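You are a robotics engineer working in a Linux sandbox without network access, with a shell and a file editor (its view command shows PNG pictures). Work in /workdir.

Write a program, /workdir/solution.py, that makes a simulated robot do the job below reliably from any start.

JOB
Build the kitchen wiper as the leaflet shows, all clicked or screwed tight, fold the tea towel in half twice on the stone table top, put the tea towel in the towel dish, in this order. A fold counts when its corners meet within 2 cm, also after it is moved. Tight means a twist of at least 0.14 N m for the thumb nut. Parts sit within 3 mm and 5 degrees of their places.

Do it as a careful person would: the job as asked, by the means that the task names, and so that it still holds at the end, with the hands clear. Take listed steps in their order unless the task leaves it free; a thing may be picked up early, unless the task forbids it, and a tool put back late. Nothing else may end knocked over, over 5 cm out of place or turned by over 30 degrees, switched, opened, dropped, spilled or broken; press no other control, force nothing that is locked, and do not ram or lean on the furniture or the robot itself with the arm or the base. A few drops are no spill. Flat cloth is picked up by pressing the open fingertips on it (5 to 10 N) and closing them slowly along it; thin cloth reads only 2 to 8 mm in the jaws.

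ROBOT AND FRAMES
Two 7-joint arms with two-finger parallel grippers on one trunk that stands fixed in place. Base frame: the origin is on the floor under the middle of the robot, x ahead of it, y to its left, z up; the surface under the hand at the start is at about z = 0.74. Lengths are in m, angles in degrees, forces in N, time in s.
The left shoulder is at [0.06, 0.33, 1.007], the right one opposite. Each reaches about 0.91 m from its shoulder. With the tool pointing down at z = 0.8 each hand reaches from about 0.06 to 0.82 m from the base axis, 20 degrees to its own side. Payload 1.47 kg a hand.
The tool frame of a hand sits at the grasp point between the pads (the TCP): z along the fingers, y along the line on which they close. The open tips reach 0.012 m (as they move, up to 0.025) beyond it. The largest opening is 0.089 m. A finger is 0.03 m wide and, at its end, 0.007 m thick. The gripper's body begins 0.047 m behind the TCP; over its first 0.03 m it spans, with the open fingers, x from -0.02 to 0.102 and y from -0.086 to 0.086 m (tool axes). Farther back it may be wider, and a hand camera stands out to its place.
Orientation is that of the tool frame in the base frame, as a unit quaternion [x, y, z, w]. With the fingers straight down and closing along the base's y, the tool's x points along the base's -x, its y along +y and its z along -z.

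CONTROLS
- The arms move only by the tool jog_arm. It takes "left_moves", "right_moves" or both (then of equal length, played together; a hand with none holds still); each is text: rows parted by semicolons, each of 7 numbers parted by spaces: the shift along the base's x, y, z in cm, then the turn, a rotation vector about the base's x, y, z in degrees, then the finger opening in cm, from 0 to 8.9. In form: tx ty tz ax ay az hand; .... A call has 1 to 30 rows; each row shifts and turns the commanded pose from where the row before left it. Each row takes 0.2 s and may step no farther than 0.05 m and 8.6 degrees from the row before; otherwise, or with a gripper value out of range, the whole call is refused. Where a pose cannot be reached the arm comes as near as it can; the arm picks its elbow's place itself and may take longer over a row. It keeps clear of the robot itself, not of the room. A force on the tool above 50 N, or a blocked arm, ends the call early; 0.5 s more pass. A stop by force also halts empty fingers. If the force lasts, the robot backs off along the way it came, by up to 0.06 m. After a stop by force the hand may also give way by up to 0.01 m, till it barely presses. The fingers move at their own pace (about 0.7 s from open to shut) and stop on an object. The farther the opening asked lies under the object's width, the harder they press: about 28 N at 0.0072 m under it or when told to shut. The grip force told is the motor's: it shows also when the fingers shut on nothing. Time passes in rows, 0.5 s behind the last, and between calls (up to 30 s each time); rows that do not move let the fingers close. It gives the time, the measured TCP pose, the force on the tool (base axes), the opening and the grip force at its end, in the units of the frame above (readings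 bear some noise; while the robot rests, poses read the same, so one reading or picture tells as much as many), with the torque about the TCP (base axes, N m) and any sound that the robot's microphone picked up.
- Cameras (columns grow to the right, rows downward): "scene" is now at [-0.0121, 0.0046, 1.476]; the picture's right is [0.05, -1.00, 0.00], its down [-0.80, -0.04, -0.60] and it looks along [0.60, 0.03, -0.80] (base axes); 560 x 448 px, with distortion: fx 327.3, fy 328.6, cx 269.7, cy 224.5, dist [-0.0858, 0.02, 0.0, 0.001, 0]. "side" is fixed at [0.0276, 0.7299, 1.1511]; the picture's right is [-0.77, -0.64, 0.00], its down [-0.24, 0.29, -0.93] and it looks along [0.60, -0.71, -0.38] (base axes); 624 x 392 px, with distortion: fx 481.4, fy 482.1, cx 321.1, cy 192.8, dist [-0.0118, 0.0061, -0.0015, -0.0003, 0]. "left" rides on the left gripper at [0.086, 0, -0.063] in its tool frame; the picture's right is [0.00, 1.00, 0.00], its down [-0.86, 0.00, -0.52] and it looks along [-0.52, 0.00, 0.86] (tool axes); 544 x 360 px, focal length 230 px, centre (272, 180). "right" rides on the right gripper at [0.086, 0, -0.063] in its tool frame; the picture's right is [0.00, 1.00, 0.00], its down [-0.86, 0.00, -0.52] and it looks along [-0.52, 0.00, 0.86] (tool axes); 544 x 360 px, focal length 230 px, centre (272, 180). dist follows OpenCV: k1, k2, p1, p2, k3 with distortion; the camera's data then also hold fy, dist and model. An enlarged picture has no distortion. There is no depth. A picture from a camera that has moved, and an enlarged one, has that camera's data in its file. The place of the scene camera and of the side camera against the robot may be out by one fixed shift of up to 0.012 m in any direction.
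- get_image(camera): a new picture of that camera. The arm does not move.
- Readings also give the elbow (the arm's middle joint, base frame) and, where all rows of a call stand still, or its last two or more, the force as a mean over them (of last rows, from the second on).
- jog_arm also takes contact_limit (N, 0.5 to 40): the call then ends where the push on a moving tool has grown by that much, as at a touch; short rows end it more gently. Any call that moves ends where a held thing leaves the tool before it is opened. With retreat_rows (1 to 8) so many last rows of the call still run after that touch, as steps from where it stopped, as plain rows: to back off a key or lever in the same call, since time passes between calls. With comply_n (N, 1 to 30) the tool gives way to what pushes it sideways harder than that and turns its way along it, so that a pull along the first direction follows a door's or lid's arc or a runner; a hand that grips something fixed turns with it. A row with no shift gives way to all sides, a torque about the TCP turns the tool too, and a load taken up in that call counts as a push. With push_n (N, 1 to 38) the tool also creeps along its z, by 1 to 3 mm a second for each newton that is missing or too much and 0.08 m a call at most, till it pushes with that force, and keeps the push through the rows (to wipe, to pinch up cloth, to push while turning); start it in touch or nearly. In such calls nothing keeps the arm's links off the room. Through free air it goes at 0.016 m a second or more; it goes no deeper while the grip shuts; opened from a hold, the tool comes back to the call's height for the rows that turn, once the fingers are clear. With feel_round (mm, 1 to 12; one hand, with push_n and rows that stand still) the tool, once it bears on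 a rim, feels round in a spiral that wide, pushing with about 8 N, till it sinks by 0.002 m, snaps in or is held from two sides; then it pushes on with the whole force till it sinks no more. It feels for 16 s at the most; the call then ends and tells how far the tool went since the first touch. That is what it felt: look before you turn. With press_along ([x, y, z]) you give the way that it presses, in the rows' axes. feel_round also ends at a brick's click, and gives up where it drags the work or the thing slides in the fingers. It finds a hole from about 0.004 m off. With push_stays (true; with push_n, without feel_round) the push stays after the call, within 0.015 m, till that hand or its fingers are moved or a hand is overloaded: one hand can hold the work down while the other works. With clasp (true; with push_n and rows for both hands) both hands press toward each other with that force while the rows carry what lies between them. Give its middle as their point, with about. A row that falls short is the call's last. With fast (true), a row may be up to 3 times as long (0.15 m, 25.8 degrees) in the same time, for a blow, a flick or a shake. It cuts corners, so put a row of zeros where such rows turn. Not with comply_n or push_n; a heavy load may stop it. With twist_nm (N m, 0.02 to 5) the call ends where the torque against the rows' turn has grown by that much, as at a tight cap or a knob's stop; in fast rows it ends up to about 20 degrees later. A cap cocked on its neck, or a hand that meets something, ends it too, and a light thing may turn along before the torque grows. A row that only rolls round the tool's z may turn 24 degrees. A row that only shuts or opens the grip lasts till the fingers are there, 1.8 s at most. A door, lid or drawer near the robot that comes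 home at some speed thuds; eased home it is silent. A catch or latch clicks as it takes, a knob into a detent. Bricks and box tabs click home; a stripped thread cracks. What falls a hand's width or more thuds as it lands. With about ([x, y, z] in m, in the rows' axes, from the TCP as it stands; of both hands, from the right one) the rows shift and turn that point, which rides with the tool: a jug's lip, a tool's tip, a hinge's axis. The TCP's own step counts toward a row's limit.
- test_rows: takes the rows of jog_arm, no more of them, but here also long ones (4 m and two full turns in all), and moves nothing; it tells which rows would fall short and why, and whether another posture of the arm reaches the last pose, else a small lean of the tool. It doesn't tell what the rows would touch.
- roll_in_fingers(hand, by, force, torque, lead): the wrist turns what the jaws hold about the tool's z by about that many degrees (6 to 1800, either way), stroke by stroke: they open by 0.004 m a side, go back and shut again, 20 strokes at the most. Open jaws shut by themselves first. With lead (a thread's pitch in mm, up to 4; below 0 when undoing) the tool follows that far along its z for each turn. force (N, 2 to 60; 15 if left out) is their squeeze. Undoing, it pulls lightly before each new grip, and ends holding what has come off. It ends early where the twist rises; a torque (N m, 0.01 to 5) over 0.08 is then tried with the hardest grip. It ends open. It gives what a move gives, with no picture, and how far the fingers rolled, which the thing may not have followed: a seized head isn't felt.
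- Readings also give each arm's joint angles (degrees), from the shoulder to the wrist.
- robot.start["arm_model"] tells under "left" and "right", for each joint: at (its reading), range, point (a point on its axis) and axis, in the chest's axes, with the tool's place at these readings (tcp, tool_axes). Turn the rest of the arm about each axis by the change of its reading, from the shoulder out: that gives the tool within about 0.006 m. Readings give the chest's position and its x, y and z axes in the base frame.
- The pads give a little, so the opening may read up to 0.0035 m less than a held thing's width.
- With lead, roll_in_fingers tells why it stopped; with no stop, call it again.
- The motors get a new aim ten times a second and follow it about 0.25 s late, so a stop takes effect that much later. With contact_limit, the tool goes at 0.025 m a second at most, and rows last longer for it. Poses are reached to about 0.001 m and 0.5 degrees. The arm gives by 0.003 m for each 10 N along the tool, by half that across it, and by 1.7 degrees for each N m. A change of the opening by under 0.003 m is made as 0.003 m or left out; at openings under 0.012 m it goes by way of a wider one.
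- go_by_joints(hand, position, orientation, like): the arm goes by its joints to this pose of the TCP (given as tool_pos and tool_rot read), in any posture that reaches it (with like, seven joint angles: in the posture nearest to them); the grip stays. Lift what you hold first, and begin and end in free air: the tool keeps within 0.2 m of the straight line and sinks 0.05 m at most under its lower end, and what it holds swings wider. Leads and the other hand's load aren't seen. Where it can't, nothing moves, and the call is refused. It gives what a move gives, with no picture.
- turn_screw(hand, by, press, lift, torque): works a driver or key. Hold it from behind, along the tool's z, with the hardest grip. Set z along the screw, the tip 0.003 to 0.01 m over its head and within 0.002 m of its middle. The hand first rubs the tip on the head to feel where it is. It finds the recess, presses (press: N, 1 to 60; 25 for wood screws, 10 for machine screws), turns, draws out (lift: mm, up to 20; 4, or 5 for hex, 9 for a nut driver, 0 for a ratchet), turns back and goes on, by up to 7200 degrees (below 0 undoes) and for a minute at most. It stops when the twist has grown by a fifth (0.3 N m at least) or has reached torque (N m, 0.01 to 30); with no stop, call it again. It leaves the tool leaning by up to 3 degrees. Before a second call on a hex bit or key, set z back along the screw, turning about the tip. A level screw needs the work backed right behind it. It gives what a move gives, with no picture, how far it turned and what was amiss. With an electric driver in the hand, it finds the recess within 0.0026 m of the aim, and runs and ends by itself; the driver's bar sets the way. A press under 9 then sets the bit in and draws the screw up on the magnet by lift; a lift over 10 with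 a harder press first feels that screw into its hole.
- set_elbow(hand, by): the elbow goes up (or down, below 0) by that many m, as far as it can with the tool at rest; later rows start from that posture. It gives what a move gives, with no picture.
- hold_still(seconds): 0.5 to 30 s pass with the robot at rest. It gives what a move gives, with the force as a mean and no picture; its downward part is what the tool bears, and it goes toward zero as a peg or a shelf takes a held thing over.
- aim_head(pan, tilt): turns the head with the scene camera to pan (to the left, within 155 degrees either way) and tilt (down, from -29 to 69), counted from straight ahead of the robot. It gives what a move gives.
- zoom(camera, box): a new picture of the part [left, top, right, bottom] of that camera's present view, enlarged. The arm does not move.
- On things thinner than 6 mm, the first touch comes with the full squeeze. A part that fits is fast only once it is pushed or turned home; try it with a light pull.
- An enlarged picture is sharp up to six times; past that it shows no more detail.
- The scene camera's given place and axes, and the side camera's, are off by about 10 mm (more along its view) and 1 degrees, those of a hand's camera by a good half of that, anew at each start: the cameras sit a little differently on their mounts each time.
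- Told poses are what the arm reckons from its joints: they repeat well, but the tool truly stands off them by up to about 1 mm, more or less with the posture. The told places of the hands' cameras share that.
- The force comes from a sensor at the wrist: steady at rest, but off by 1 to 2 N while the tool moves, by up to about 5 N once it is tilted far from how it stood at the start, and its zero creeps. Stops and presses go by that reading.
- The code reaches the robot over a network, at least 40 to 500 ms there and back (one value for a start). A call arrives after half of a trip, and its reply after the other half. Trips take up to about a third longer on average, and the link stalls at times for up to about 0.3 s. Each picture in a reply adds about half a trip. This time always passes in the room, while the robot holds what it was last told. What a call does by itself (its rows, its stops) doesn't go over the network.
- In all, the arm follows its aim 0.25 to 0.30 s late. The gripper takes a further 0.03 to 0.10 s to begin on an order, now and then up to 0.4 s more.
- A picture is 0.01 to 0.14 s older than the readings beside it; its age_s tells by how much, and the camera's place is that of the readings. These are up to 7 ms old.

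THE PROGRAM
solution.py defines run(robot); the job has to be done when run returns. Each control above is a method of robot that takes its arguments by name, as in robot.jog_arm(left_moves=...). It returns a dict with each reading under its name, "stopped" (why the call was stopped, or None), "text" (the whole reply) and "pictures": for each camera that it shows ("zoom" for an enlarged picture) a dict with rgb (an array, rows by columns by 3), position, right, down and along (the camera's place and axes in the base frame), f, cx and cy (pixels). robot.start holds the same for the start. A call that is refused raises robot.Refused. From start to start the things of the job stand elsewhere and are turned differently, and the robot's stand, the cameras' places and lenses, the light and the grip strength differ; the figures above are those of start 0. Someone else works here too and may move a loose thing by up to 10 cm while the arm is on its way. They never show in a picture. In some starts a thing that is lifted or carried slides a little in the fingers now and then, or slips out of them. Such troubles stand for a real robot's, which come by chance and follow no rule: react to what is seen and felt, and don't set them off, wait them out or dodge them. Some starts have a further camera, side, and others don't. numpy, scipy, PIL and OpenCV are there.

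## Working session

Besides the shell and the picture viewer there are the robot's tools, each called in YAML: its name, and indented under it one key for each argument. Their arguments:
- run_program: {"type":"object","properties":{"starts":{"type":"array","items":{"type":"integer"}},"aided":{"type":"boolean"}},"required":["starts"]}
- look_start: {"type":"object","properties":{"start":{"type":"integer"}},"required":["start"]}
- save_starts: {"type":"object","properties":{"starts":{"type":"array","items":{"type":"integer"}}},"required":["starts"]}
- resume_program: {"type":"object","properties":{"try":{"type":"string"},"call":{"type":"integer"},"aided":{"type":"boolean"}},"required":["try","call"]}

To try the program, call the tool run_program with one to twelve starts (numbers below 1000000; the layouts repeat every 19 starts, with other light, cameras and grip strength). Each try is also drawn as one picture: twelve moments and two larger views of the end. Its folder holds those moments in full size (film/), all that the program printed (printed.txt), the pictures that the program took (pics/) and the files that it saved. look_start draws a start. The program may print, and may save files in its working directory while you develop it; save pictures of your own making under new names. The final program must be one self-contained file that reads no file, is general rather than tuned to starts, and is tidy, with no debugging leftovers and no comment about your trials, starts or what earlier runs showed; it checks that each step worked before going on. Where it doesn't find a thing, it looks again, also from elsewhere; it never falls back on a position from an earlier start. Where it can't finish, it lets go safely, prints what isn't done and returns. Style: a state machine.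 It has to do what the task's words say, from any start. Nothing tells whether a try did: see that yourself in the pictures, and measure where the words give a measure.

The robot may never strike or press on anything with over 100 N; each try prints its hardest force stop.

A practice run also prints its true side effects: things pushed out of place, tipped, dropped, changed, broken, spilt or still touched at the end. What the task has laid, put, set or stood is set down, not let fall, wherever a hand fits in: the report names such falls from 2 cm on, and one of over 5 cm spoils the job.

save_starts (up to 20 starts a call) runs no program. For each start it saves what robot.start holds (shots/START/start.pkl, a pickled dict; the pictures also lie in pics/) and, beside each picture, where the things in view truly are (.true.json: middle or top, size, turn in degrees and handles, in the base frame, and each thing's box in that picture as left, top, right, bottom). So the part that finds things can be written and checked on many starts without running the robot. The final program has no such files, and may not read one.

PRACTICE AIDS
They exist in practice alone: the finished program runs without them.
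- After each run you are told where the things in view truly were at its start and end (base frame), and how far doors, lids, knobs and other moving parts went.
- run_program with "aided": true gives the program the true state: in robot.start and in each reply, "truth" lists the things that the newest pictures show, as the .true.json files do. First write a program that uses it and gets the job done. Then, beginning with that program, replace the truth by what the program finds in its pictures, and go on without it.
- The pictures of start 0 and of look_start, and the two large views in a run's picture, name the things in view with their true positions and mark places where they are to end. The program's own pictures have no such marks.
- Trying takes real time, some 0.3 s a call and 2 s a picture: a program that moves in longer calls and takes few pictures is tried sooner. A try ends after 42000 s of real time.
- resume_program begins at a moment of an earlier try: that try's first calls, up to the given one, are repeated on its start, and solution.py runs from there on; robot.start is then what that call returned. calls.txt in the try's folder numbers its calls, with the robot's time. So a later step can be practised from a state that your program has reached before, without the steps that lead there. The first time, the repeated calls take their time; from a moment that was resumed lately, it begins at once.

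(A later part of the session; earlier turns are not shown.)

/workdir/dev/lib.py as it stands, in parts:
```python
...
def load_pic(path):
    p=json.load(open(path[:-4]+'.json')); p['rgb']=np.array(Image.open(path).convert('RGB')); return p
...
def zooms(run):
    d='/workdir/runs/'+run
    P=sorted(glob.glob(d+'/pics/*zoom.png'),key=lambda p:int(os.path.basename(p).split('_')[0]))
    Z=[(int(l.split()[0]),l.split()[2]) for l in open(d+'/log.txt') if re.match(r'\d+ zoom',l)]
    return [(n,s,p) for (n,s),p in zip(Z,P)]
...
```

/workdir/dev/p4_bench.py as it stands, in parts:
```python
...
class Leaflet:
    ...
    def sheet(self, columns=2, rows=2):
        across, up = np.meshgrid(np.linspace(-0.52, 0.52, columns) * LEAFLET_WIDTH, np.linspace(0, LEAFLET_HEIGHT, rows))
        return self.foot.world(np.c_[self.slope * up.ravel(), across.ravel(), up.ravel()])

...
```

run_program:
  starts: [95,96,97,98,99,100,101,102,103,104,105,106]
  aided: true

```text
start 95: the program ran to its end; ended at 1860 s after 947 calls; force stops 0; side effects: none; picture: runs/071_start95/film.png
truly, at the start (base frame, m): wiper head middle [0.528, 0.066, 0.757], turned -94.0 degrees; rubber strip middle [0.434, 0.007, 0.746], turned -94.0 degrees; clamp bar middle [0.619, 0.106, 0.744], turned -87.0 degrees; wiper handle middle [0.509, 0.285, 0.754], turned -90.0 degrees; black button middle [0.369, 0.381, 0.745], turned -173.0 degrees; black button middle [0.664, 0.275, 0.745], turned 106.0 degrees; black button middle [0.707, 0.175, 0.745], turned 51.0 degrees; black button middle [0.523, 0.363, 0.745], turned 169.0 degrees; thumb nut middle [0.752, 0.057, 0.746], turned -149.0 degrees; thumb nut middle [0.64, 0.366, 0.746], turned -103.0 degrees; grip pad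 middle [0.424, 0.201, 0.745], turned 94.0 degrees; grip pad middle [0.356, 0.295, 0.745], turned 170.0 degrees; hanging eyelet middle [0.541, 0.407, 0.749], turned 43.0 degrees; tea towel middle [0.564, -0.167, 0.753], its own corners [[0.527, -0.095, 0.741], [0.486, -0.145, 0.741], [0.627, -0.311, 0.741], [0.654, -0.108, 0.741]], 36% lying open; stone table top top [0.69, -0.05, 0.74], turned -90.0 degrees; towel dish top [0.526, -0.503, 0.744], turned -99.0 degrees
truly, at the end (base frame, m): wiper head middle [0.476, 0.386, 0.757], turned 0.0 degrees; rubber strip middle [0.475, 0.382, 0.753], turned 0.0 degrees; clamp bar middle [0.476, 0.386, 0.755], turned 0.0 degrees; wiper handle middle [0.475, 0.48, 0.755], turned 0.0 degrees; black button middle [0.408, 0.387, 0.765], turned -72.0 degrees; black button middle [0.368, 0.387, 0.765], turned -134.0 degrees; black button middle [0.584, 0.386, 0.765], turned 160.0 degrees; black button middle [0.544, 0.386, 0.765], turned -91.0 degrees; thumb nut middle [0.5, 0.386, 0.77], turned -30.0 degrees; thumb nut middle [0.452, 0.386, 0.77], turned 124.0 degrees; grip pad middle [0.475, 0.524, 0.769], turned -158.0 degrees; grip pad middle [0.475, 0.488, 0.769], turned -90.0 degrees; hanging eyelet middle [0.476, 0.572, 0.756], turned 125.0 degrees; tea towel middle [0.564, -0.167, 0.753], its own corners [[0.527, -0.095, 0.741], [0.486, -0.145, 0.741], [0.627, -0.311, 0.741], [0.654, -0.108, 0.741]], 36% lying open; stone table top top [0.69, -0.05, 0.74], turned -90.0 degrees; towel dish top [0.526, -0.503, 0.744], turned -99.0 degrees
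Setback in FIT_PART: the clamp bar slipped out of the fingers.
Setback in FIT_PART: the black button slipped out of the fingers.
Setback in FIT_PART: the wiper handle slipped out of the fingers.
Setback in FIT_PART: injected topple.
Setback in FIT_PART: the grip pad slipped out of the fingers.
Setback in FIND_ON_WORK: a grip pad is missing.
Setback in FIND_ON_WORK: a grip pad is missing.
The wiper is built, and the folded tea towel lies in its dish.

start 96: the program ran to its end; ended at 661 s after 351 calls; force stops 0; side effects: none; picture: runs/071_start96/film.png
truly, at the start (base frame, m): wiper head middle [0.579, 0.058, 0.757], turned -89.0 degrees; rubber strip middle [0.491, 0.081, 0.746], turned -91.0 degrees; clamp bar middle [0.764, 0.085, 0.744], turned 93.0 degrees; wiper handle middle [0.609, 0.285, 0.754], turned -90.0 degrees; black button middle [0.568, 0.351, 0.745], turned 80.0 degrees; black button middle [0.687, 0.19, 0.745], turned -49.0 degrees; black button middle [0.67, 0.437, 0.745], turned 49.0 degrees; black button middle [0.529, 0.427, 0.745], turned -136.0 degrees; thumb nut middle [0.712, -0.081, 0.746], turned -93.0 degrees; thumb nut middle [0.577, 0.416, 0.746], turned -127.0 degrees; grip pad middle [0.761, 0.407, 0.745], turned -36.0 degrees; grip pad middle [0.67, 0.031, 0.745], turned -132.0 degrees; hanging eyelet middle [0.652, 0.11, 0.749], turned -34.0 degrees; tea towel middle [0.695, -0.185, 0.755], its own corners [[0.647, -0.084, 0.741], [0.615, -0.155, 0.741], [0.759, -0.336, 0.741], [0.816, -0.157, 0.741]], 41% lying open; stone table top top [0.79, -0.05, 0.74], turned -90.0 degrees; towel dish top [0.683, -0.497, 0.744], turned -88.0 degrees
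truly, at the end (base frame, m): wiper head middle [0.579, 0.058, 0.757], turned -89.0 degrees; rubber strip middle [0.491, 0.081, 0.746], turned -91.0 degrees; clamp bar middle [0.764, 0.085, 0.744], turned 93.0 degrees; wiper handle middle [0.609, 0.285, 0.754], turned -90.0 degrees; black button middle [0.568, 0.351, 0.745], turned 80.0 degrees; black button middle [0.687, 0.19, 0.745], turned -49.0 degrees; black button middle [0.67, 0.437, 0.745], turned 49.0 degrees; black button middle [0.529, 0.427, 0.745], turned -136.0 degrees; thumb nut middle [0.712, -0.081, 0.746], turned -93.0 degrees; thumb nut middle [0.577, 0.416, 0.746], turned -127.0 degrees; grip pad middle [0.761, 0.407, 0.745], turned -36.0 degrees; grip pad middle [0.67, 0.031, 0.745], turned -132.0 degrees; hanging eyelet middle [0.652, 0.11, 0.749], turned -34.0 degrees; tea towel middle [0.695, -0.185, 0.755], its own corners [[0.647, -0.084, 0.741], [0.615, -0.155, 0.741], [0.759, -0.336, 0.741], [0.816, -0.157, 0.741]], 41% lying open; stone table top top [0.79, -0.05, 0.74], turned -90.0 degrees; towel dish top [0.683, -0.497, 0.744], turned -88.0 degrees
Setback in SURVEY: the towel dish was not found.
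Setback in SURVEY: the towel dish was not found.
Setback in SURVEY: the towel dish was not found.
Setback in SURVEY: the towel dish was not found.
Setback in SURVEY: the towel dish was not found.
Setback in SURVEY: the towel dish was not found.
Setback in SURVEY: the towel dish was not found.
Setback in SURVEY: the towel dish was not found.
Setback in SURVEY: the towel dish was not found.
Not done: fitting the rubber strip, fitting the clamp bar, fitting the black button, fitting the black button, fitting the black button, fitting the black button, fitting the wiper handle, fitting the thumb nut, fitting the thumb nut, fitting the grip pad, fitting the grip pad, fitting the hanging eyelet, the first fold, the second fold, putting the tea towel in its dish.

start 97: the program ran to its end; ended at 1699 s after 966 calls; force stops 0; side effects: none; picture: runs/071_start97/film.png
truly, at the start (base frame, m): wiper head middle [0.484, 0.056, 0.757], turned 83.0 degrees; rubber strip middle [0.411, 0.1, 0.746], turned -90.0 degrees; clamp bar middle [0.644, 0.097, 0.744], turned 95.0 degrees; wiper handle middle [0.502, 0.311, 0.754], turned -68.0 degrees; black button middle [0.343, 0.094, 0.745], turned 74.0 degrees; black button middle [0.417, 0.409, 0.745], turned -90.0 degrees; black button middle [0.667, 0.332, 0.745], turned 48.0 degrees; black button middle [0.608, 0.424, 0.745], turned 166.0 degrees; thumb nut middle [0.6, 0.47, 0.746], turned -180.0 degrees; thumb nut middle [0.352, 0.207, 0.746], turned -111.0 degrees; grip pad middle [0.655, 0.256, 0.745], turned -149.0 degrees; grip pad middle [0.577, 0.009, 0.745], turned 168.0 degrees; hanging eyelet middle [0.563, 0.517, 0.749], turned -21.0 degrees; tea towel middle [0.595, -0.185,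 0.755], its own corners [[0.547, -0.084, 0.741], [0.515, -0.155, 0.741], [0.659, -0.336, 0.741], [0.716, -0.157, 0.741]], 41% lying open; stone table top top [0.69, -0.05, 0.74], turned -90.0 degrees; towel dish top [0.607, -0.492, 0.744], turned -104.0 degrees
truly, at the end (base frame, m): wiper head middle [0.606, 0.115, 0.757], turned 133.0 degrees; rubber strip middle [0.609, 0.118, 0.753], turned 133.0 degrees; clamp bar middle [0.606, 0.115, 0.755], turned 133.0 degrees; wiper handle middle [0.538, 0.051, 0.755], turned 133.0 degrees; black button middle [0.56, 0.165, 0.765], turned 116.0 degrees; black button middle [0.533, 0.194, 0.765], turned -103.0 degrees; black button middle [0.653, 0.065, 0.765], turned 40.0 degrees; black button middle [0.68, 0.036, 0.765], turned 149.0 degrees; thumb nut middle [0.59, 0.133, 0.77], turned -124.0 degrees; thumb nut middle [0.623, 0.097, 0.77], turned -135.0 degrees; grip pad middle [0.655, 0.256, 0.745], turned -149.0 degrees; grip pad middle [0.53, 0.044, 0.772], turned -149.0 degrees; hanging eyelet middle [0.563, 0.517, 0.749], turned -21.0 degrees; tea towel middle [0.595, -0.185, 0.755], its own corners [[0.547, -0.084, 0.741], [0.515, -0.155, 0.741], [0.659, -0.336, 0.741], [0.716, -0.157, 0.741]], 41% lying open; stone table top top [0.69, -0.05, 0.74], turned -90.0 degrees; towel dish top [0.607, -0.492, 0.744], turned -104.0 degrees
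Setback in FIT_PART: the clamp bar slipped out of the fingers.
Setback in FIT_PART: injected topple.
Setback in FIT_PART: injected topple.
Setback in RIGHT_FALLEN_PART: the fingers missed the thumb nut.
Setback in FIT_PART: the grip pad slipped out of the fingers.
Setback in FIND_ON_WORK: a grip pad is missing.
Setback in FIND_ON_WORK: a grip pad is missing.
Setback in FIND_ON_WORK: a grip pad is missing.
Setback in FIND_ON_WORK: a grip pad is missing.
Setback in FIND_ON_WORK: a grip pad is missing.
Setback in FIND_ON_WORK: a grip pad is missing.
Setback in FIND_ON_WORK: a grip pad is missing.
Setback in FIND_ON_WORK: a grip pad is missing.
Not done: fitting the grip pad, fitting the grip pad, fitting the hanging eyelet, the first fold, the second fold, putting the tea towel in its dish.

start 98: the program ran to its end; ended at 1366 s after 760 calls; force stops 0; side effects: wiper nut2 on the floor; picture: runs/071_start98/film.png
truly, at the start (base frame, m): wiper head middle [0.421, 0.115, 0.757], turned -90.0 degrees; rubber strip middle [0.361, 0.15, 0.746], turned -90.0 degrees; clamp bar middle [0.574, 0.152, 0.744], turned -82.0 degrees; wiper handle middle [0.456, 0.377, 0.754], turned -86.0 degrees; black button middle [0.368, 0.477, 0.745], turned 75.0 degrees; black button middle [0.509, 0.242, 0.745], turned -174.0 degrees; black button middle [0.687, 0.379, 0.745], turned 129.0 degrees; black button middle [0.308, 0.106, 0.745], turned 1.0 degrees; thumb nut middle [0.638, 0.428, 0.746], turned 131.0 degrees; thumb nut middle [0.637, 0.216, 0.746], turned -91.0 degrees; grip pad middle [0.708, 0.172, 0.745], turned 66.0 degrees; grip pad middle [0.476, 0.072, 0.745], turned 89.0 degrees; hanging eyelet middle [0.56, 0.54, 0.749], turned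 -153.0 degrees; tea towel middle [0.55, -0.116, 0.755], its own corners [[0.525, -0.025, 0.741], [0.486, -0.098, 0.741], [0.62, -0.236, 0.741], [0.649, -0.071, 0.741]], 37% lying open; stone table top top [0.64, 0.0, 0.74], turned -90.0 degrees; towel dish top [0.527, -0.444, 0.744], turned -98.0 degrees
truly, at the end (base frame, m): wiper head middle [0.381, 0.098, 0.757], turned -73.0 degrees; rubber strip middle [0.377, 0.098, 0.753], turned -73.0 degrees; clamp bar middle [0.381, 0.098, 0.755], turned -73.0 degrees; wiper handle middle [0.47, 0.127, 0.754], turned -72.0 degrees; black button middle [0.35, 0.202, 0.765], turned 32.0 degrees; black button middle [0.401, 0.033, 0.765], turned -156.0 degrees; black button middle [0.412, -0.005, 0.765], turned 85.0 degrees; black button middle [0.362, 0.164, 0.765], turned 17.0 degrees; thumb nut middle [0.638, 0.428, 0.746], turned 131.0 degrees; thumb nut middle [0.362, -0.066, 0.006], turned 41.0 degrees; grip pad middle [0.708, 0.172, 0.745], turned 66.0 degrees; grip pad middle [0.484, 0.072, 0.745], turned 89.0 degrees; hanging eyelet middle [0.56, 0.54, 0.749], turned -153.0 degrees; tea towel middle [0.55, -0.116, 0.755], its own corners [[0.525, -0.025, 0.741], [0.486, -0.098, 0.741], [0.62, -0.236, 0.741], [0.649, -0.071, 0.741]], 37% lying open; stone table top top [0.64, 0.0, 0.74], turned -90.0 degrees; towel dish top [0.527, -0.444, 0.744], turned -98.0 degrees
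Setback in FIT_PART: the clamp bar slipped out of the fingers.
Setback in FIT_PART: injected topple.
Setback in FIT_PART: the wiper handle slipped out of the fingers.
Setback in FIT_PART: the thumb nut slipped out of the fingers.
Setback in FIND_ON_WORK: a thumb nut is missing.
Setback in FIND_ON_WORK: a thumb nut is missing.
Setback in FIND_ON_WORK: a thumb nut is missing.
Setback in FIND_ON_WORK: a thumb nut is missing.
Setback in FIND_ON_WORK: a thumb nut is missing.
Setback in FIND_ON_WORK: a thumb nut is missing.
Setback in FIND_ON_WORK: a thumb nut is missing.
Setback in FIND_ON_WORK: a thumb nut is missing.
Not done: fitting the thumb nut, fitting the thumb nut, fitting the grip pad, fitting the grip pad, fitting the hanging eyelet, the first fold, the second fold, putting the tea towel in its dish.

start 99: the program ran to its end; ended at 1781 s after 853 calls; force stops 0; side effects: none; picture: runs/071_start99/film.png
truly, at the start (base frame, m): wiper head middle [0.558, 0.114, 0.757], turned -83.0 degrees; rubber strip middle [0.426, 0.118, 0.746], turned -89.0 degrees; clamp bar middle [0.715, 0.242, 0.744], turned 83.0 degrees; wiper handle middle [0.553, 0.381, 0.754], turned -79.0 degrees; black button middle [0.572, 0.474, 0.745], turned 122.0 degrees; black button middle [0.578, 0.556, 0.745], turned 140.0 degrees; black button middle [0.473, 0.282, 0.745], turned -49.0 degrees; black button middle [0.816, 0.242, 0.745], turned 91.0 degrees; thumb nut middle [0.778, 0.163, 0.746], turned 134.0 degrees; thumb nut middle [0.641, 0.157, 0.746], turned -105.0 degrees; grip pad middle [0.721, 0.058, 0.745], turned 46.0 degrees; grip pad middle [0.641, -0.015, 0.745], turned 100.0 degrees; hanging eyelet middle [0.532, 0.555, 0.749],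 turned 177.0 degrees; tea towel middle [0.654, -0.125, 0.755], its own corners [[0.601, -0.039, 0.741], [0.57, -0.086, 0.741], [0.709, -0.267, 0.741], [0.703, -0.142, 0.759]], 38% lying open; stone table top top [0.74, 0.0, 0.74], turned -90.0 degrees; towel dish top [0.697, -0.456, 0.744], turned -106.0 degrees
truly, at the end (base frame, m): wiper head middle [0.6, 0.506, 0.757], turned -119.0 degrees; rubber strip middle [0.604, 0.503, 0.753], turned 60.0 degrees; clamp bar middle [0.601, 0.506, 0.755], turned 61.0 degrees; wiper handle middle [0.52, 0.552, 0.755], turned 60.0 degrees; black button middle [0.634, 0.565, 0.765], turned 133.0 degrees; black button middle [0.547, 0.411, 0.765], turned 131.0 degrees; black button middle [0.567, 0.446, 0.765], turned -18.0 degrees; black button middle [0.653, 0.6, 0.765], turned -98.0 degrees; thumb nut middle [0.612, 0.526, 0.77], turned 173.0 degrees; thumb nut middle [0.589, 0.485, 0.77], turned 10.0 degrees; grip pad middle [0.513, 0.556, 0.769], turned 97.0 degrees; grip pad middle [0.481, 0.574, 0.769], turned 161.0 degrees; hanging eyelet middle [0.44, 0.598, 0.756], turned 159.0 degrees; tea towel middle [0.655, -0.124, 0.755], its own corners [[0.607, 0.017, 0.741], [0.572, -0.074, 0.741], [0.709, -0.267, 0.741], [0.703, -0.141, 0.758]], 39% lying open; stone table top top [0.74, 0.0, 0.74], turned -90.0 degrees; towel dish top [0.697, -0.456, 0.744], turned -106.0 degrees
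Setback in FIT_PART: the rubber strip slipped out of the fingers.
Setback in FIT_PART: injected topple.
Setback in FIT_PART: injected topple.
Setback in FIT_PART: the hanging eyelet slipped out of the fingers.
Setback in LAY_PART_DOWN: there is no free spot for the wiper.
The wiper is built, and the folded tea towel lies in its dish.

start 100: the program ran to its end; ended at 1090 s after 434 calls; force stops 0; side effects: none; picture: runs/071_start100/film.png
truly, at the start (base frame, m): wiper head middle [0.446, 0.073, 0.757], turned -94.0 degrees; rubber strip middle [0.345, -0.047, 0.746], turned -75.0 degrees; clamp bar middle [0.598, 0.036, 0.744], turned -81.0 degrees; wiper handle middle [0.428, 0.288, 0.754], turned -88.0 degrees; black button middle [0.367, 0.421, 0.745], turned -46.0 degrees; black button middle [0.341, 0.124, 0.745], turned -37.0 degrees; black button middle [0.694, 0.105, 0.745], turned -165.0 degrees; black button middle [0.59, 0.402, 0.745], turned 100.0 degrees; thumb nut middle [0.66, 0.146, 0.746], turned -90.0 degrees; thumb nut middle [0.637, 0.356, 0.746], turned -6.0 degrees; grip pad middle [0.51, 0.056, 0.745], turned 51.0 degrees; grip pad middle [0.68, 0.033, 0.745], turned -161.0 degrees; hanging eyelet middle [0.55, 0.412, 0.749], turned 122.0 degrees; tea towel middle [0.612, -0.17, 0.754], its own corners [[0.564, -0.081, 0.741], [0.553, -0.192, 0.744], [0.633, -0.351, 0.741], [0.732, -0.162, 0.741]], 42% lying open; stone table top top [0.64, -0.05, 0.74], turned -90.0 degrees; towel dish top [0.6, -0.483, 0.744], turned -89.0 degrees
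truly, at the end (base frame, m): wiper head middle [0.411, 0.117, 0.757], turned -90.0 degrees; rubber strip middle [0.431, 0.122, 0.762], turned -90.0 degrees; clamp bar middle [0.598, 0.036, 0.744], turned -81.0 degrees; wiper handle middle [0.428, 0.288, 0.754], turned -88.0 degrees; black button middle [0.367, 0.421, 0.745], turned -46.0 degrees; black button middle [0.341, 0.124, 0.745], turned -37.0 degrees; black button middle [0.694, 0.105, 0.745], turned -165.0 degrees; black button middle [0.59, 0.402, 0.745], turned 100.0 degrees; thumb nut middle [0.66, 0.146, 0.746], turned -90.0 degrees; thumb nut middle [0.637, 0.356, 0.746], turned -6.0 degrees; grip pad middle [0.51, 0.056, 0.745], turned 51.0 degrees; grip pad middle [0.68, 0.033, 0.745], turned -161.0 degrees; hanging eyelet middle [0.55, 0.412, 0.749], turned 122.0 degrees; tea towel middle [0.612, -0.17, 0.754], its own corners [[0.564, -0.081, 0.741], [0.553, -0.192, 0.744], [0.633, -0.351, 0.741], [0.732, -0.162, 0.741]], 42% lying open; stone table top top [0.64, -0.05, 0.74], turned -90.0 degrees; towel dish top [0.6, -0.483, 0.744], turned -89.0 degrees
Setback in FIT_PART: the rubber strip slipped out of the fingers.
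Setback in RIGHT_FALLEN_PART: the fingers missed the rubber strip.
Setback in RIGHT_FALLEN_PART: the fingers missed the rubber strip.
Setback in RIGHT_FALLEN_PART: the fingers missed the rubber strip.
Setback in RIGHT_FALLEN_PART: the fingers missed the rubber strip.
Setback in RIGHT_FALLEN_PART: the fingers missed the rubber strip.
Setback in RIGHT_FALLEN_PART: the fingers missed the rubber strip.
Setback in RIGHT_FALLEN_PART: the fingers missed the rubber strip.
Setback in RIGHT_FALLEN_PART: the fingers missed the rubber strip.
Not done: fitting the rubber strip, fitting the clamp bar, fitting the black button, fitting the black button, fitting the black button, fitting the black button, fitting the wiper handle, fitting the thumb nut, fitting the thumb nut, fitting the grip pad, fitting the grip pad, fitting the hanging eyelet, the first fold, the second fold, putting the tea towel in its dish.

start 101: the program ran to its end; ended at 1167 s after 493 calls; force stops 0; side effects: none; picture: runs/071_start101/film.png
truly, at the start (base frame, m): wiper head middle [0.381, 0.098, 0.757], turned 94.0 degrees; rubber strip middle [0.311, 0.15, 0.746], turned -90.0 degrees; clamp bar middle [0.536, 0.048, 0.744], turned 89.0 degrees; wiper handle middle [0.462, 0.379, 0.754], turned -92.0 degrees; black button middle [0.578, 0.269, 0.745], turned -177.0 degrees; black button middle [0.315, 0.471, 0.745], turned 37.0 degrees; black button middle [0.312, 0.308, 0.745], turned 93.0 degrees; black button middle [0.659, 0.348, 0.745], turned -73.0 degrees; thumb nut middle [0.661, 0.491, 0.746], turned 47.0 degrees; thumb nut middle [0.298, 0.386, 0.746], turned -62.0 degrees; grip pad middle [0.251, 0.221, 0.745], turned -22.0 degrees; grip pad middle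 [0.521, 0.231, 0.745], turned 87.0 degrees; hanging eyelet middle [0.622, 0.299, 0.749], turned 33.0 degrees; tea towel middle [0.495, -0.135, 0.755], its own corners [[0.447, -0.034, 0.741], [0.415, -0.105, 0.741], [0.559, -0.286, 0.741], [0.616, -0.106, 0.741]], 41% lying open; stone table top top [0.59, 0.0, 0.74], turned -90.0 degrees; towel dish top [0.483, -0.445, 0.744], turned -84.0 degrees
truly, at the end (base frame, m): wiper head middle [0.376, 0.098, 0.757], turned 96.0 degrees; rubber strip middle [0.402, 0.113, 0.769], turned -55.0 degrees; clamp bar middle [0.537, 0.049, 0.744], turned 88.0 degrees; wiper handle middle [0.462, 0.379, 0.754], turned -92.0 degrees; black button middle [0.578, 0.269, 0.745], turned -177.0 degrees; black button middle [0.315, 0.471, 0.745], turned 37.0 degrees; black button middle [0.312, 0.308, 0.745], turned 93.0 degrees; black button middle [0.659, 0.348, 0.745], turned -73.0 degrees; thumb nut middle [0.661, 0.491, 0.746], turned 47.0 degrees; thumb nut middle [0.298, 0.386, 0.746], turned -62.0 degrees; grip pad middle [0.251, 0.221, 0.745], turned -22.0 degrees; grip pad middle [0.521, 0.231, 0.745], turned 87.0 degrees; hanging eyelet middle [0.622, 0.299, 0.749], turned 33.0 degrees; tea towel middle [0.495, -0.135, 0.755], its own corners [[0.447, -0.034, 0.741], [0.415, -0.105, 0.741], [0.559, -0.286, 0.741], [0.616, -0.106, 0.741]], 41% lying open; stone table top top [0.59, 0.0, 0.74], turned -90.0 degrees; towel dish top [0.483, -0.445, 0.744], turned -84.0 degrees
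Setback in FIT_PART: the rubber strip slipped out of the fingers.
Setback in FIT_PART: the clamp bar touches the work too early.
Setback in RIGHT_FALLEN_PART: the fingers missed the wiper.
Setback in RIGHT_FALLEN_PART: the fingers missed the wiper.
Setback in RIGHT_FALLEN_PART: the fingers missed the wiper.
Setback in RIGHT_FALLEN_PART: the fingers missed the wiper.
Setback in RIGHT_FALLEN_PART: the fingers missed the wiper.
Setback in RIGHT_FALLEN_PART: the fingers missed the wiper.
Setback in RIGHT_FALLEN_PART: the fingers missed the wiper.
Setback in RIGHT_FALLEN_PART: the fingers missed the wiper.
Not done: fitting the clamp bar, fitting the black button, fitting the black button, fitting the black button, fitting the black button, fitting the wiper handle, fitting the thumb nut, fitting the thumb nut, fitting the grip pad, fitting the grip pad, fitting the hanging eyelet, the first fold, the second fold, putting the tea towel in its dish.

start 102: the program ran to its end; ended at 775 s after 379 calls; force stops 0; side effects: none; picture: runs/071_start102/film.png
truly, at the start (base frame, m): wiper head middle [0.52, -0.029, 0.757], turned -94.0 degrees; rubber strip middle [0.443, -0.21, 0.746], turned -87.0 degrees; clamp bar middle [0.647, -0.011, 0.744], turned 82.0 degrees; wiper handle middle [0.562, 0.199, 0.754], turned -71.0 degrees; black button middle [0.751, 0.202, 0.745], turned 143.0 degrees; black button middle [0.7, 0.334, 0.745], turned -82.0 degrees; black button middle [0.74, 0.166, 0.745], turned 11.0 degrees; black button middle [0.35, 0.061, 0.745], turned 160.0 degrees; thumb nut middle [0.395, 0.18, 0.746], turned -156.0 degrees; thumb nut middle [0.725, 0.29, 0.746], turned 53.0 degrees; grip pad middle [0.412, 0.096,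 0.745], turned 39.0 degrees; grip pad middle [0.745, -0.141, 0.745], turned -175.0 degrees; hanging eyelet middle [0.73, 0.051, 0.749], turned -124.0 degrees; tea towel middle [0.595, -0.285, 0.755], its own corners [[0.547, -0.184, 0.741], [0.515, -0.255, 0.741], [0.659, -0.436, 0.741], [0.716, -0.256, 0.741]], 41% lying open; stone table top top [0.69, -0.15, 0.74], turned -90.0 degrees; towel dish top [0.607, -0.598, 0.744], turned -81.0 degrees
truly, at the end (base frame, m): wiper head middle [0.416, 0.324, 0.757], turned -90.0 degrees; rubber strip middle [0.407, 0.327, 0.771], turned -90.0 degrees; clamp bar middle [0.647, -0.011, 0.744], turned 82.0 degrees; wiper handle middle [0.562, 0.199, 0.754], turned -71.0 degrees; black button middle [0.751, 0.202, 0.745], turned 143.0 degrees; black button middle [0.7, 0.334, 0.745], turned -82.0 degrees; black button middle [0.74, 0.166, 0.745], turned 11.0 degrees; black button middle [0.35, 0.061, 0.745], turned 160.0 degrees; thumb nut middle [0.395, 0.18, 0.746], turned -156.0 degrees; thumb nut middle [0.725, 0.29, 0.746], turned 53.0 degrees; grip pad middle [0.412, 0.096, 0.745], turned 39.0 degrees; grip pad middle [0.745, -0.141, 0.745], turned -175.0 degrees; hanging eyelet middle [0.73, 0.051, 0.749], turned -124.0 degrees; tea towel middle [0.595, -0.285, 0.755], its own corners [[0.547, -0.184, 0.741], [0.515, -0.255, 0.741], [0.659, -0.436, 0.741], [0.716, -0.256, 0.741]], 41% lying open; stone table top top [0.69, -0.15, 0.74], turned -90.0 degrees; towel dish top [0.607, -0.598, 0.744], turned -81.0 degrees
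Setback in FIT_PART: the rubber strip slipped out of the fingers.
Setback in FIND_ON_WORK: the wiper is no longer where it was.
Setback in FIND_ON_WORK: the wiper is no longer where it was.
Setback in FIND_ON_WORK: the wiper is no longer where it was.
Setback in FIND_ON_WORK: the wiper is no longer where it was.
Setback in FIND_ON_WORK: the wiper is no longer where it was.
Setback in FIND_ON_WORK: the wiper is no longer where it was.
Setback in FIND_ON_WORK: the wiper is no longer where it was.
Setback in FIND_ON_WORK: the wiper is no longer where it was.
Not done: fitting the rubber strip, fitting the clamp bar, fitting the black button, fitting the black button, fitting the black button, fitting the black button, fitting the wiper handle, fitting the thumb nut, fitting the thumb nut, fitting the grip pad, fitting the grip pad, fitting the hanging eyelet, the first fold, the second fold, putting the tea towel in its dish.

start 103: the program ran to its end; ended at 1075 s after 532 calls; force stops 0; side effects: wiper button3 on the floor; picture: runs/071_start103/film.png
truly, at the start (base frame, m): wiper head middle [0.48, 0.143, 0.757], turned -89.0 degrees; rubber strip middle [0.402, 0.177, 0.746], turned -92.0 degrees; clamp bar middle [0.687, 0.152, 0.744], turned 92.0 degrees; wiper handle middle [0.51, 0.399, 0.754], turned -84.0 degrees; black button middle [0.683, 0.49, 0.745], turned -168.0 degrees; black button middle [0.574, 0.176, 0.745], turned 87.0 degrees; black button middle [0.567, 0.588, 0.745], turned -33.0 degrees; black button middle [0.737, 0.389, 0.745], turned 56.0 degrees; thumb nut middle [0.63, 0.481, 0.746], turned 169.0 degrees; thumb nut middle [0.779, 0.116, 0.746], turned -171.0 degrees; grip pad middle [0.738, 0.433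, 0.745], turned 96.0 degrees; grip pad middle [0.613, 0.042, 0.745], turned -41.0 degrees; hanging eyelet middle [0.687, 0.37, 0.749], turned -77.0 degrees; tea towel middle [0.595, -0.085, 0.755], its own corners [[0.547, 0.016, 0.741], [0.515, -0.055, 0.741], [0.659, -0.236, 0.741], [0.716, -0.057, 0.741]], 41% lying open; stone table top top [0.69, 0.05, 0.74], turned -90.0 degrees; towel dish top [0.633, -0.375, 0.744], turned -99.0 degrees
truly, at the end (base frame, m): wiper head middle [0.388, 0.084, 0.757], turned -90.0 degrees; rubber strip middle [0.384, 0.084, 0.753], turned -90.0 degrees; clamp bar middle [0.388, 0.084, 0.755], turned 90.0 degrees; wiper handle middle [0.51, 0.399, 0.754], turned -84.0 degrees; black button middle [0.389, 0.192, 0.765], turned 163.0 degrees; black button middle [0.389, 0.152, 0.765], turned 76.0 degrees; black button middle [0.211, 0.151, 0.008], turned -152.0 degrees; black button middle [0.388, 0.016, 0.765], turned -5.0 degrees; thumb nut middle [0.63, 0.481, 0.746], turned 169.0 degrees; thumb nut middle [0.779, 0.116, 0.746], turned -171.0 degrees; grip pad middle [0.738, 0.433, 0.745], turned 96.0 degrees; grip pad middle [0.613, 0.042, 0.745], turned -41.0 degrees; hanging eyelet middle [0.687, 0.37, 0.749], turned -77.0 degrees; tea towel middle [0.595, -0.085, 0.755], its own corners [[0.55, 0.016, 0.741], [0.515, -0.055, 0.741], [0.659, -0.236, 0.741], [0.716, -0.056, 0.741]], 41% lying open; stone table top top [0.69, 0.05, 0.74], turned -90.0 degrees; towel dish top [0.633, -0.375, 0.744], turned -99.0 degrees
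Setback in FIT_PART: the clamp bar slipped out of the fingers.
Setback in FIT_PART: the black button slipped out of the fingers.
Setback in FIND_ON_WORK: a black button is missing.
Setback in FIND_ON_WORK: a black button is missing.
Setback in TAKE_PART: the black button is no longer where it was.
Setback in TAKE_PART: the black button is no longer where it was.
Setback in TAKE_PART: the black button is no longer where it was.
Setback in FIND_ON_WORK: a black button is missing.
Setback in FIND_ON_WORK: a black button is missing.
Setback in FIND_ON_WORK: a black button is missing.
Not done: fitting the black button, fitting the wiper handle, fitting the thumb nut, fitting the thumb nut, fitting the grip pad, fitting the grip pad, fitting the hanging eyelet, the first fold, the second fold, putting the tea towel in its dish.

start 104: the program ran to its end; ended at 944 s after 413 calls; force stops 0; side effects: none; picture: runs/071_start104/film.png
truly, at the start (base frame, m): wiper head middle [0.526, -0.05, 0.757], turned -93.0 degrees; rubber strip middle [0.461, 0.0, 0.746], turned -90.0 degrees; clamp bar middle [0.763, -0.115, 0.744], turned 22.0 degrees; wiper handle middle [0.52, 0.289, 0.754], turned 19.0 degrees; black button middle [0.421, 0.147, 0.745], turned 153.0 degrees; black button middle [0.415, 0.192, 0.745], turned 102.0 degrees; black button middle [0.601, -0.056, 0.745], turned 106.0 degrees; black button middle [0.637, 0.082, 0.745], turned -97.0 degrees; thumb nut middle [0.741, 0.029, 0.746], turned 137.0 degrees; thumb nut middle [0.398, 0.056, 0.746], turned -14.0 degrees; grip pad middle [0.701, 0.247, 0.745], turned 154.0 degrees; grip pad middle [0.641, -0.012, 0.745], turned 147.0 degrees; hanging eyelet middle [0.761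, 0.23, 0.749], turned 116.0 degrees; tea towel middle [0.645, -0.285, 0.755], its own corners [[0.597, -0.184, 0.741], [0.565, -0.255, 0.741], [0.709, -0.436, 0.741], [0.766, -0.257, 0.741]], 41% lying open; stone table top top [0.74, -0.15, 0.74], turned -90.0 degrees; towel dish top [0.63, -0.602, 0.744], turned -74.0 degrees
truly, at the end (base frame, m): wiper head middle [0.434, 0.34, 0.757], turned -90.0 degrees; rubber strip middle [0.431, 0.339, 0.753], turned -90.0 degrees; clamp bar middle [0.011, 0.228, 0.05], turned 23.0 degrees; wiper handle middle [0.52, 0.289, 0.754], turned 19.0 degrees; black button middle [0.421, 0.147, 0.745], turned 153.0 degrees; black button middle [0.415, 0.192, 0.745], turned 102.0 degrees; black button middle [0.601, -0.056, 0.745], turned 106.0 degrees; black button middle [0.637, 0.082, 0.745], turned -97.0 degrees; thumb nut middle [0.741, 0.029, 0.746], turned 137.0 degrees; thumb nut middle [0.398, 0.056, 0.746], turned -14.0 degrees; grip pad middle [0.701, 0.247, 0.745], turned 154.0 degrees; grip pad middle [0.641, -0.012, 0.745], turned 147.0 degrees; hanging eyelet middle [0.761, 0.23, 0.749], turned 116.0 degrees; tea towel middle [0.645, -0.285, 0.755], its own corners [[0.596, -0.184, 0.741], [0.565, -0.255, 0.741], [0.709, -0.436, 0.741], [0.766, -0.257, 0.741]], 41% lying open; stone table top top [0.74, -0.15, 0.74], turned -90.0 degrees; towel dish top [0.63, -0.602, 0.744], turned -74.0 degrees
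Setback in PLAN: a clamp bar is missing.
Setback in FIT_PART: the clamp bar slipped out of the fingers.
Setback in FIND_ON_WORK: the wiper is no longer where it was.
Setback in FIND_ON_WORK: the wiper is no longer where it was.
Setback in FIND_ON_WORK: the wiper is no longer where it was.
Setback in FIND_ON_WORK: the wiper is no longer where it was.
Setback in FIND_ON_WORK: the wiper is no longer where it was.
Setback in FIND_ON_WORK: the wiper is no longer where it was.
Setback in FIND_ON_WORK: the wiper is no longer where it was.
Not done: fitting the clamp bar, fitting the black button, fitting the black button, fitting the black button, fitting the black button, fitting the wiper handle, fitting the thumb nut, fitting the thumb nut, fitting the grip pad, fitting the grip pad, fitting the hanging eyelet, the first fold, the second fold, putting the tea towel in its dish.

start 105: the program ran to its end; ended at 2453 s after 1402 calls; force stops 0; side effects: none; picture: runs/071_start105/film.png
truly, at the start (base frame, m): wiper head middle [0.513, 0.099, 0.757], turned -86.0 degrees; rubber strip middle [0.376, 0.106, 0.746], turned -89.0 degrees; clamp bar middle [0.668, 0.029, 0.744], turned -108.0 degrees; wiper handle middle [0.509, 0.285, 0.754], turned -90.0 degrees; black button middle [0.52, 0.471, 0.745], turned 99.0 degrees; black button middle [0.583, 0.459, 0.745], turned 0.0 degrees; black button middle [0.445, 0.032, 0.745], turned -175.0 degrees; black button middle [0.51, 0.407, 0.745], turned 103.0 degrees; thumb nut middle [0.668, 0.264, 0.746], turned -76.0 degrees; thumb nut middle [0.651, 0.314, 0.746], turned -127.0 degrees; grip pad middle [0.582, 0.124, 0.745], turned 150.0 degrees; grip pad middle [0.571, 0.046, 0.745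], turned -111.0 degrees; hanging eyelet middle [0.599, 0.179, 0.749], turned 153.0 degrees; tea towel middle [0.607, -0.177, 0.757], its own corners [[0.568, -0.083, 0.741], [0.537, -0.146, 0.744], [0.67, -0.309, 0.741], [0.725, -0.161, 0.741]], 33% lying open; stone table top top [0.69, -0.05, 0.74], turned -90.0 degrees; towel dish top [0.664, -0.504, 0.744], turned -104.0 degrees
truly, at the end (base frame, m): wiper head middle [0.506, 0.204, 0.757], turned 15.0 degrees; rubber strip middle [0.506, 0.2, 0.753], turned 15.0 degrees; clamp bar middle [0.506, 0.205, 0.755], turned -165.0 degrees; wiper handle middle [0.509, 0.285, 0.754], turned -90.0 degrees; black button middle [0.52, 0.471, 0.745], turned 99.0 degrees; black button middle [0.583, 0.459, 0.745], turned 0.0 degrees; black button middle [0.44, 0.187, 0.765], turned -160.0 degrees; black button middle [0.565, 0.4, 0.745], turned 18.0 degrees; thumb nut middle [0.668, 0.264, 0.746], turned -76.0 degrees; thumb nut middle [0.651, 0.314, 0.746], turned -127.0 degrees; grip pad middle [0.582, 0.124, 0.745], turned 150.0 degrees; grip pad middle [0.571, 0.046, 0.745], turned -111.0 degrees; hanging eyelet middle [0.599, 0.179, 0.749], turned 153.0 degrees; tea towel middle [0.607, -0.177, 0.757], its own corners [[0.568, -0.083, 0.741], [0.537, -0.146, 0.744], [0.67, -0.309, 0.741], [0.725, -0.161, 0.741]], 33% lying open; stone table top top [0.69, -0.05, 0.74], turned -90.0 degrees; towel dish top [0.664, -0.504, 0.744], turned -104.0 degrees
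Setback in FIT_PART: the rubber strip slipped out of the fingers.
Setback in RIGHT_FALLEN_PART: the rubber strip slipped out of the fingers.
Setback in FIT_PART: injected topple.
Setback in RIGHT_FALLEN_PART: the fingers missed the black button.
Setback in FIT_PART: the black button does not go on.
Setback in FIT_PART: the black button does not go on.
Setback in FIT_PART: the black button does not go on.
Setback in FIT_PART: the black button does not go on.
Setback in FIT_PART: the black button does not go on.
Setback in FIT_PART: the black button does not go on.
Setback in FIT_PART: the black button does not go on.
Not done: fitting the black button, fitting the black button, fitting the black button, fitting the wiper handle, fitting the thumb nut, fitting the thumb nut, fitting the grip pad, fitting the grip pad, fitting the hanging eyelet, the first fold, the second fold, putting the tea towel in its dish.

start 106: the program ran to its end; ended at 2285 s after 1205 calls; force stops 0; side effects: none; picture: runs/071_start106/film.png
truly, at the start (base frame, m): wiper head middle [0.376, 0.017, 0.757], turned -92.0 degrees; rubber strip middle [0.296, 0.163, 0.746], turned -101.0 degrees; clamp bar middle [0.604, 0.166, 0.744], turned -65.0 degrees; wiper handle middle [0.409, 0.383, 0.754], turned -101.0 degrees; black button middle [0.472, 0.532, 0.745], turned -167.0 degrees; black button middle [0.414, 0.467, 0.745], turned -115.0 degrees; black button middle [0.511, 0.061, 0.745], turned -73.0 degrees; black button middle [0.492, 0.16, 0.745], turned -23.0 degrees; thumb nut middle [0.636, 0.345, 0.746], turned -17.0 degrees; thumb nut middle [0.599, 0.395, 0.746], turned 157.0 degrees; grip pad middle [0.46, -0.01, 0.745], turned -85.0 degrees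; grip pad middle [0.466, 0.115, 0.745], turned -112.0 degrees; hanging eyelet middle [0.39, 0.168, 0.749], turned 163.0 degrees; tea towel middle [0.507, -0.131, 0.755], its own corners [[0.47, -0.039, 0.741], [0.431, -0.129, 0.744], [0.569, -0.274, 0.741], [0.628, -0.093, 0.741]], 38% lying open; stone table top top [0.59, 0.0, 0.74], turned -90.0 degrees; towel dish top [0.476, -0.46, 0.744], turned -110.0 degrees
truly, at the end (base frame, m): wiper head middle [0.344, 0.051, 0.757], turned -87.0 degrees; rubber strip middle [0.339, 0.052, 0.753], turned -87.0 degrees; clamp bar middle [0.344, 0.052, 0.755], turned -88.0 degrees; wiper handle middle [0.437, 0.059, 0.755], turned -86.0 degrees; black button middle [0.349, -0.056, 0.765], turned 116.0 degrees; black button middle [0.339, 0.159, 0.765], turned -162.0 degrees; black button middle [0.34, 0.119, 0.765], turned -69.0 degrees; black button middle [0.347, -0.017, 0.765], turned 15.0 degrees; thumb nut middle [0.342, 0.075, 0.77], turned -16.0 degrees; thumb nut middle [0.345, 0.027, 0.77], turned 106.0 degrees; grip pad middle [0.46, -0.01, 0.745], turned -85.0 degrees; grip pad middle [0.437, 0.145, 0.745], turned -59.0 degrees; hanging eyelet middle [0.39, 0.168, 0.749], turned 163.0 degrees; tea towel middle [0.507, -0.13, 0.754], its own corners [[0.47, -0.039, 0.741], [0.429, -0.126, 0.744], [0.569, -0.274, 0.741], [0.628, -0.093, 0.741]], 38% lying open; stone table top top [0.59, 0.0, 0.74], turned -90.0 degrees; towel dish top [0.476, -0.46, 0.744], turned -110.0 degrees
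Setback in FIT_PART: the rubber strip slipped out of the fingers.
Setback in FIND_ON_WORK: the wiper is no longer where it was.
Setback in RIGHT_FALLEN_PART: the fingers missed the wiper head.
Setback in RIGHT_FALLEN_PART: the fingers met something on their way to the rubber strip.
Setback in FIT_PART: injected topple.
Setback in RIGHT_FALLEN_PART: the fingers missed the black button.
Setback in FIT_PART: the wiper handle slipped out of the fingers.
Setback in FIT_PART: injected topple.
Setback in SCREW_PART: injected screw.
Setback in FIT_PART: the grip pad slipped out of the fingers.
Setback in TAKE_PART: the grip pad is no longer where it was.
Setback in TAKE_PART: the grip pad is no longer where it was.
Setback in TAKE_PART: the grip pad is no longer where it was.
Setback in TAKE_PART: the grip pad is no longer where it was.
Setback in TAKE_PART: the grip pad is no longer where it was.
Setback in TAKE_PART: the grip pad is no longer where it was.
Setback in TAKE_PART: the grip pad is no longer where it was.
Setback in TAKE_PART: the grip pad is no longer where it was.
Not done: fitting the grip pad, fitting the grip pad, fitting the hanging eyelet, the first fold, the second fold, putting the tea towel in its dish.
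```

```bash
cd /workdir/dev; sed -n 106,160p p4_bench.py; python3 - <<'EOF'
from lib import *
Z=zooms('071_start96'); print(len(Z)); ims=[load_pic(p)['rgb'] for c,s,p in Z if s=='right'][:6]; sheet(ims,3,scale=0.8)
EOF
```

```text
def table_edge(views, low, high, axis, inwards):
    """Where between two corners all views show the floor giving way to the top, going along an axis."""
    step, rises, counts = 2 * MM, 0.0, 0.0
    for view in views:
        plan = Plan(view, low, high, TABLE_Z, step)
        light, seen = (np.moveaxis(layer, axis, 0) for layer in (plan.raw.sum(axis=2), plan.seen.astype(np.uint8)))
        light = np.log(ndimage.uniform_filter1d(light, 25, axis=1) + 0.3)
        seen = ndimage.minimum_filter(seen, (7, 25))[2:-2]
        rises = rises + (np.clip(inwards * (light[4:] - light[:-4]), -0.12, 0.12) * seen).sum(axis=1)
        counts = counts + seen.sum(axis=1)
    return low[axis] + step * (2 + int(np.argmax(rises / (counts + 200))))


def towel_mask(plan, dark_ground=np.False_):
    """The green of the towel, together with the pale stripes and the shadows in it."""
    green = cv2.medianBlur(plan.mask("green").astype(np.uint8), int(5 * MM / plan.step) | 1)
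    green = np.any([np.zeros_like(green), *blobs(green, 0.00012 / plan.step ** 2)], axis=0)
    dull = plan.mask("dull") & ~dark_ground & (ndimage.distance_transform_edt(~green) < 0.025 / plan.step)
    cloth = cv2.morphologyEx((dull | green).astype(np.uint8), cv2.MORPH_CLOSE, disc(0.009 / plan.step))
    return np.any([np.zeros_like(dull), *blobs(ndimage.binary_fill_holes(cloth), 0.001 / plan.step ** 2)], axis=0)


def carved(views, mask_of, levels, bench, step=4 * MM):
    """The points at these heights that lie within a thing's outline in nearly all views."""
    points = []
    for level in levels:
        plans = [Plan(view, (bench.front - 0.01, TABLE_LOW[1]), TABLE_HIGH, TABLE_Z + level, step, bench.blinds) for view in views]
        inside = np.sum([mask_of(plan) & plan.seen for plan in plans], axis=0)
        seen = np.sum([plan.seen for plan in plans], axis=0)
        solid = cv2.morphologyEx(((inside >= 2) & (inside >= 0.8 * seen)).astype(np.uint8), cv2.MORPH_OPEN, disc(1))
        patches = blobs(solid, 0.001 / step ** 2)
        if patches:
            points.append(plans[0].points(max(patches, key=np.sum)))
    return np.vstack([np.zeros((0, 3)), *points])


def dish_mask(plan):
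    dark = cv2.morphologyEx((plan.mask("black") & ~towel_mask(plan, np.True_)).astype(np.uint8), cv2.MORPH_OPEN, disc(2))
    return ndimage.binary_fill_holes(cv2.morphologyEx(dark, cv2.MORPH_CLOSE, disc(0.02 / plan.step)))


def find_dish(views, bench):
    """The dish, where it stood before or else where the largest dark patch lies."""
    guesses = [bench.dish.frame] if bench.dish else []
    points = carved(views, dish_mask, (0.02,), bench)[:, :2]
    if len(points) > 300:
        middle, sides, angle = cv2.minAreaRect((points / MM).astype(np.float32))
        guesses.append(Frame.level(at_height(np.array(middle) * MM, TABLE_Z), angle + 90 * (sides[0] < sides[1])))
    fits = [fit_shape(DISH.shape, guess, views, reach=0.02, blinds=bench.blinds) for guess in guesses]
    frame, merit = max(fits, key=lambda fit: fit[1], default=(None, 0.0))
    log("dish", [(f.pos, round(f.yaw), round(m, 2)) for f, m in fits])
    if merit < 0.45:
        raise Lost("the towel dish was not found")
    return Part(DISH, frame)

225
```

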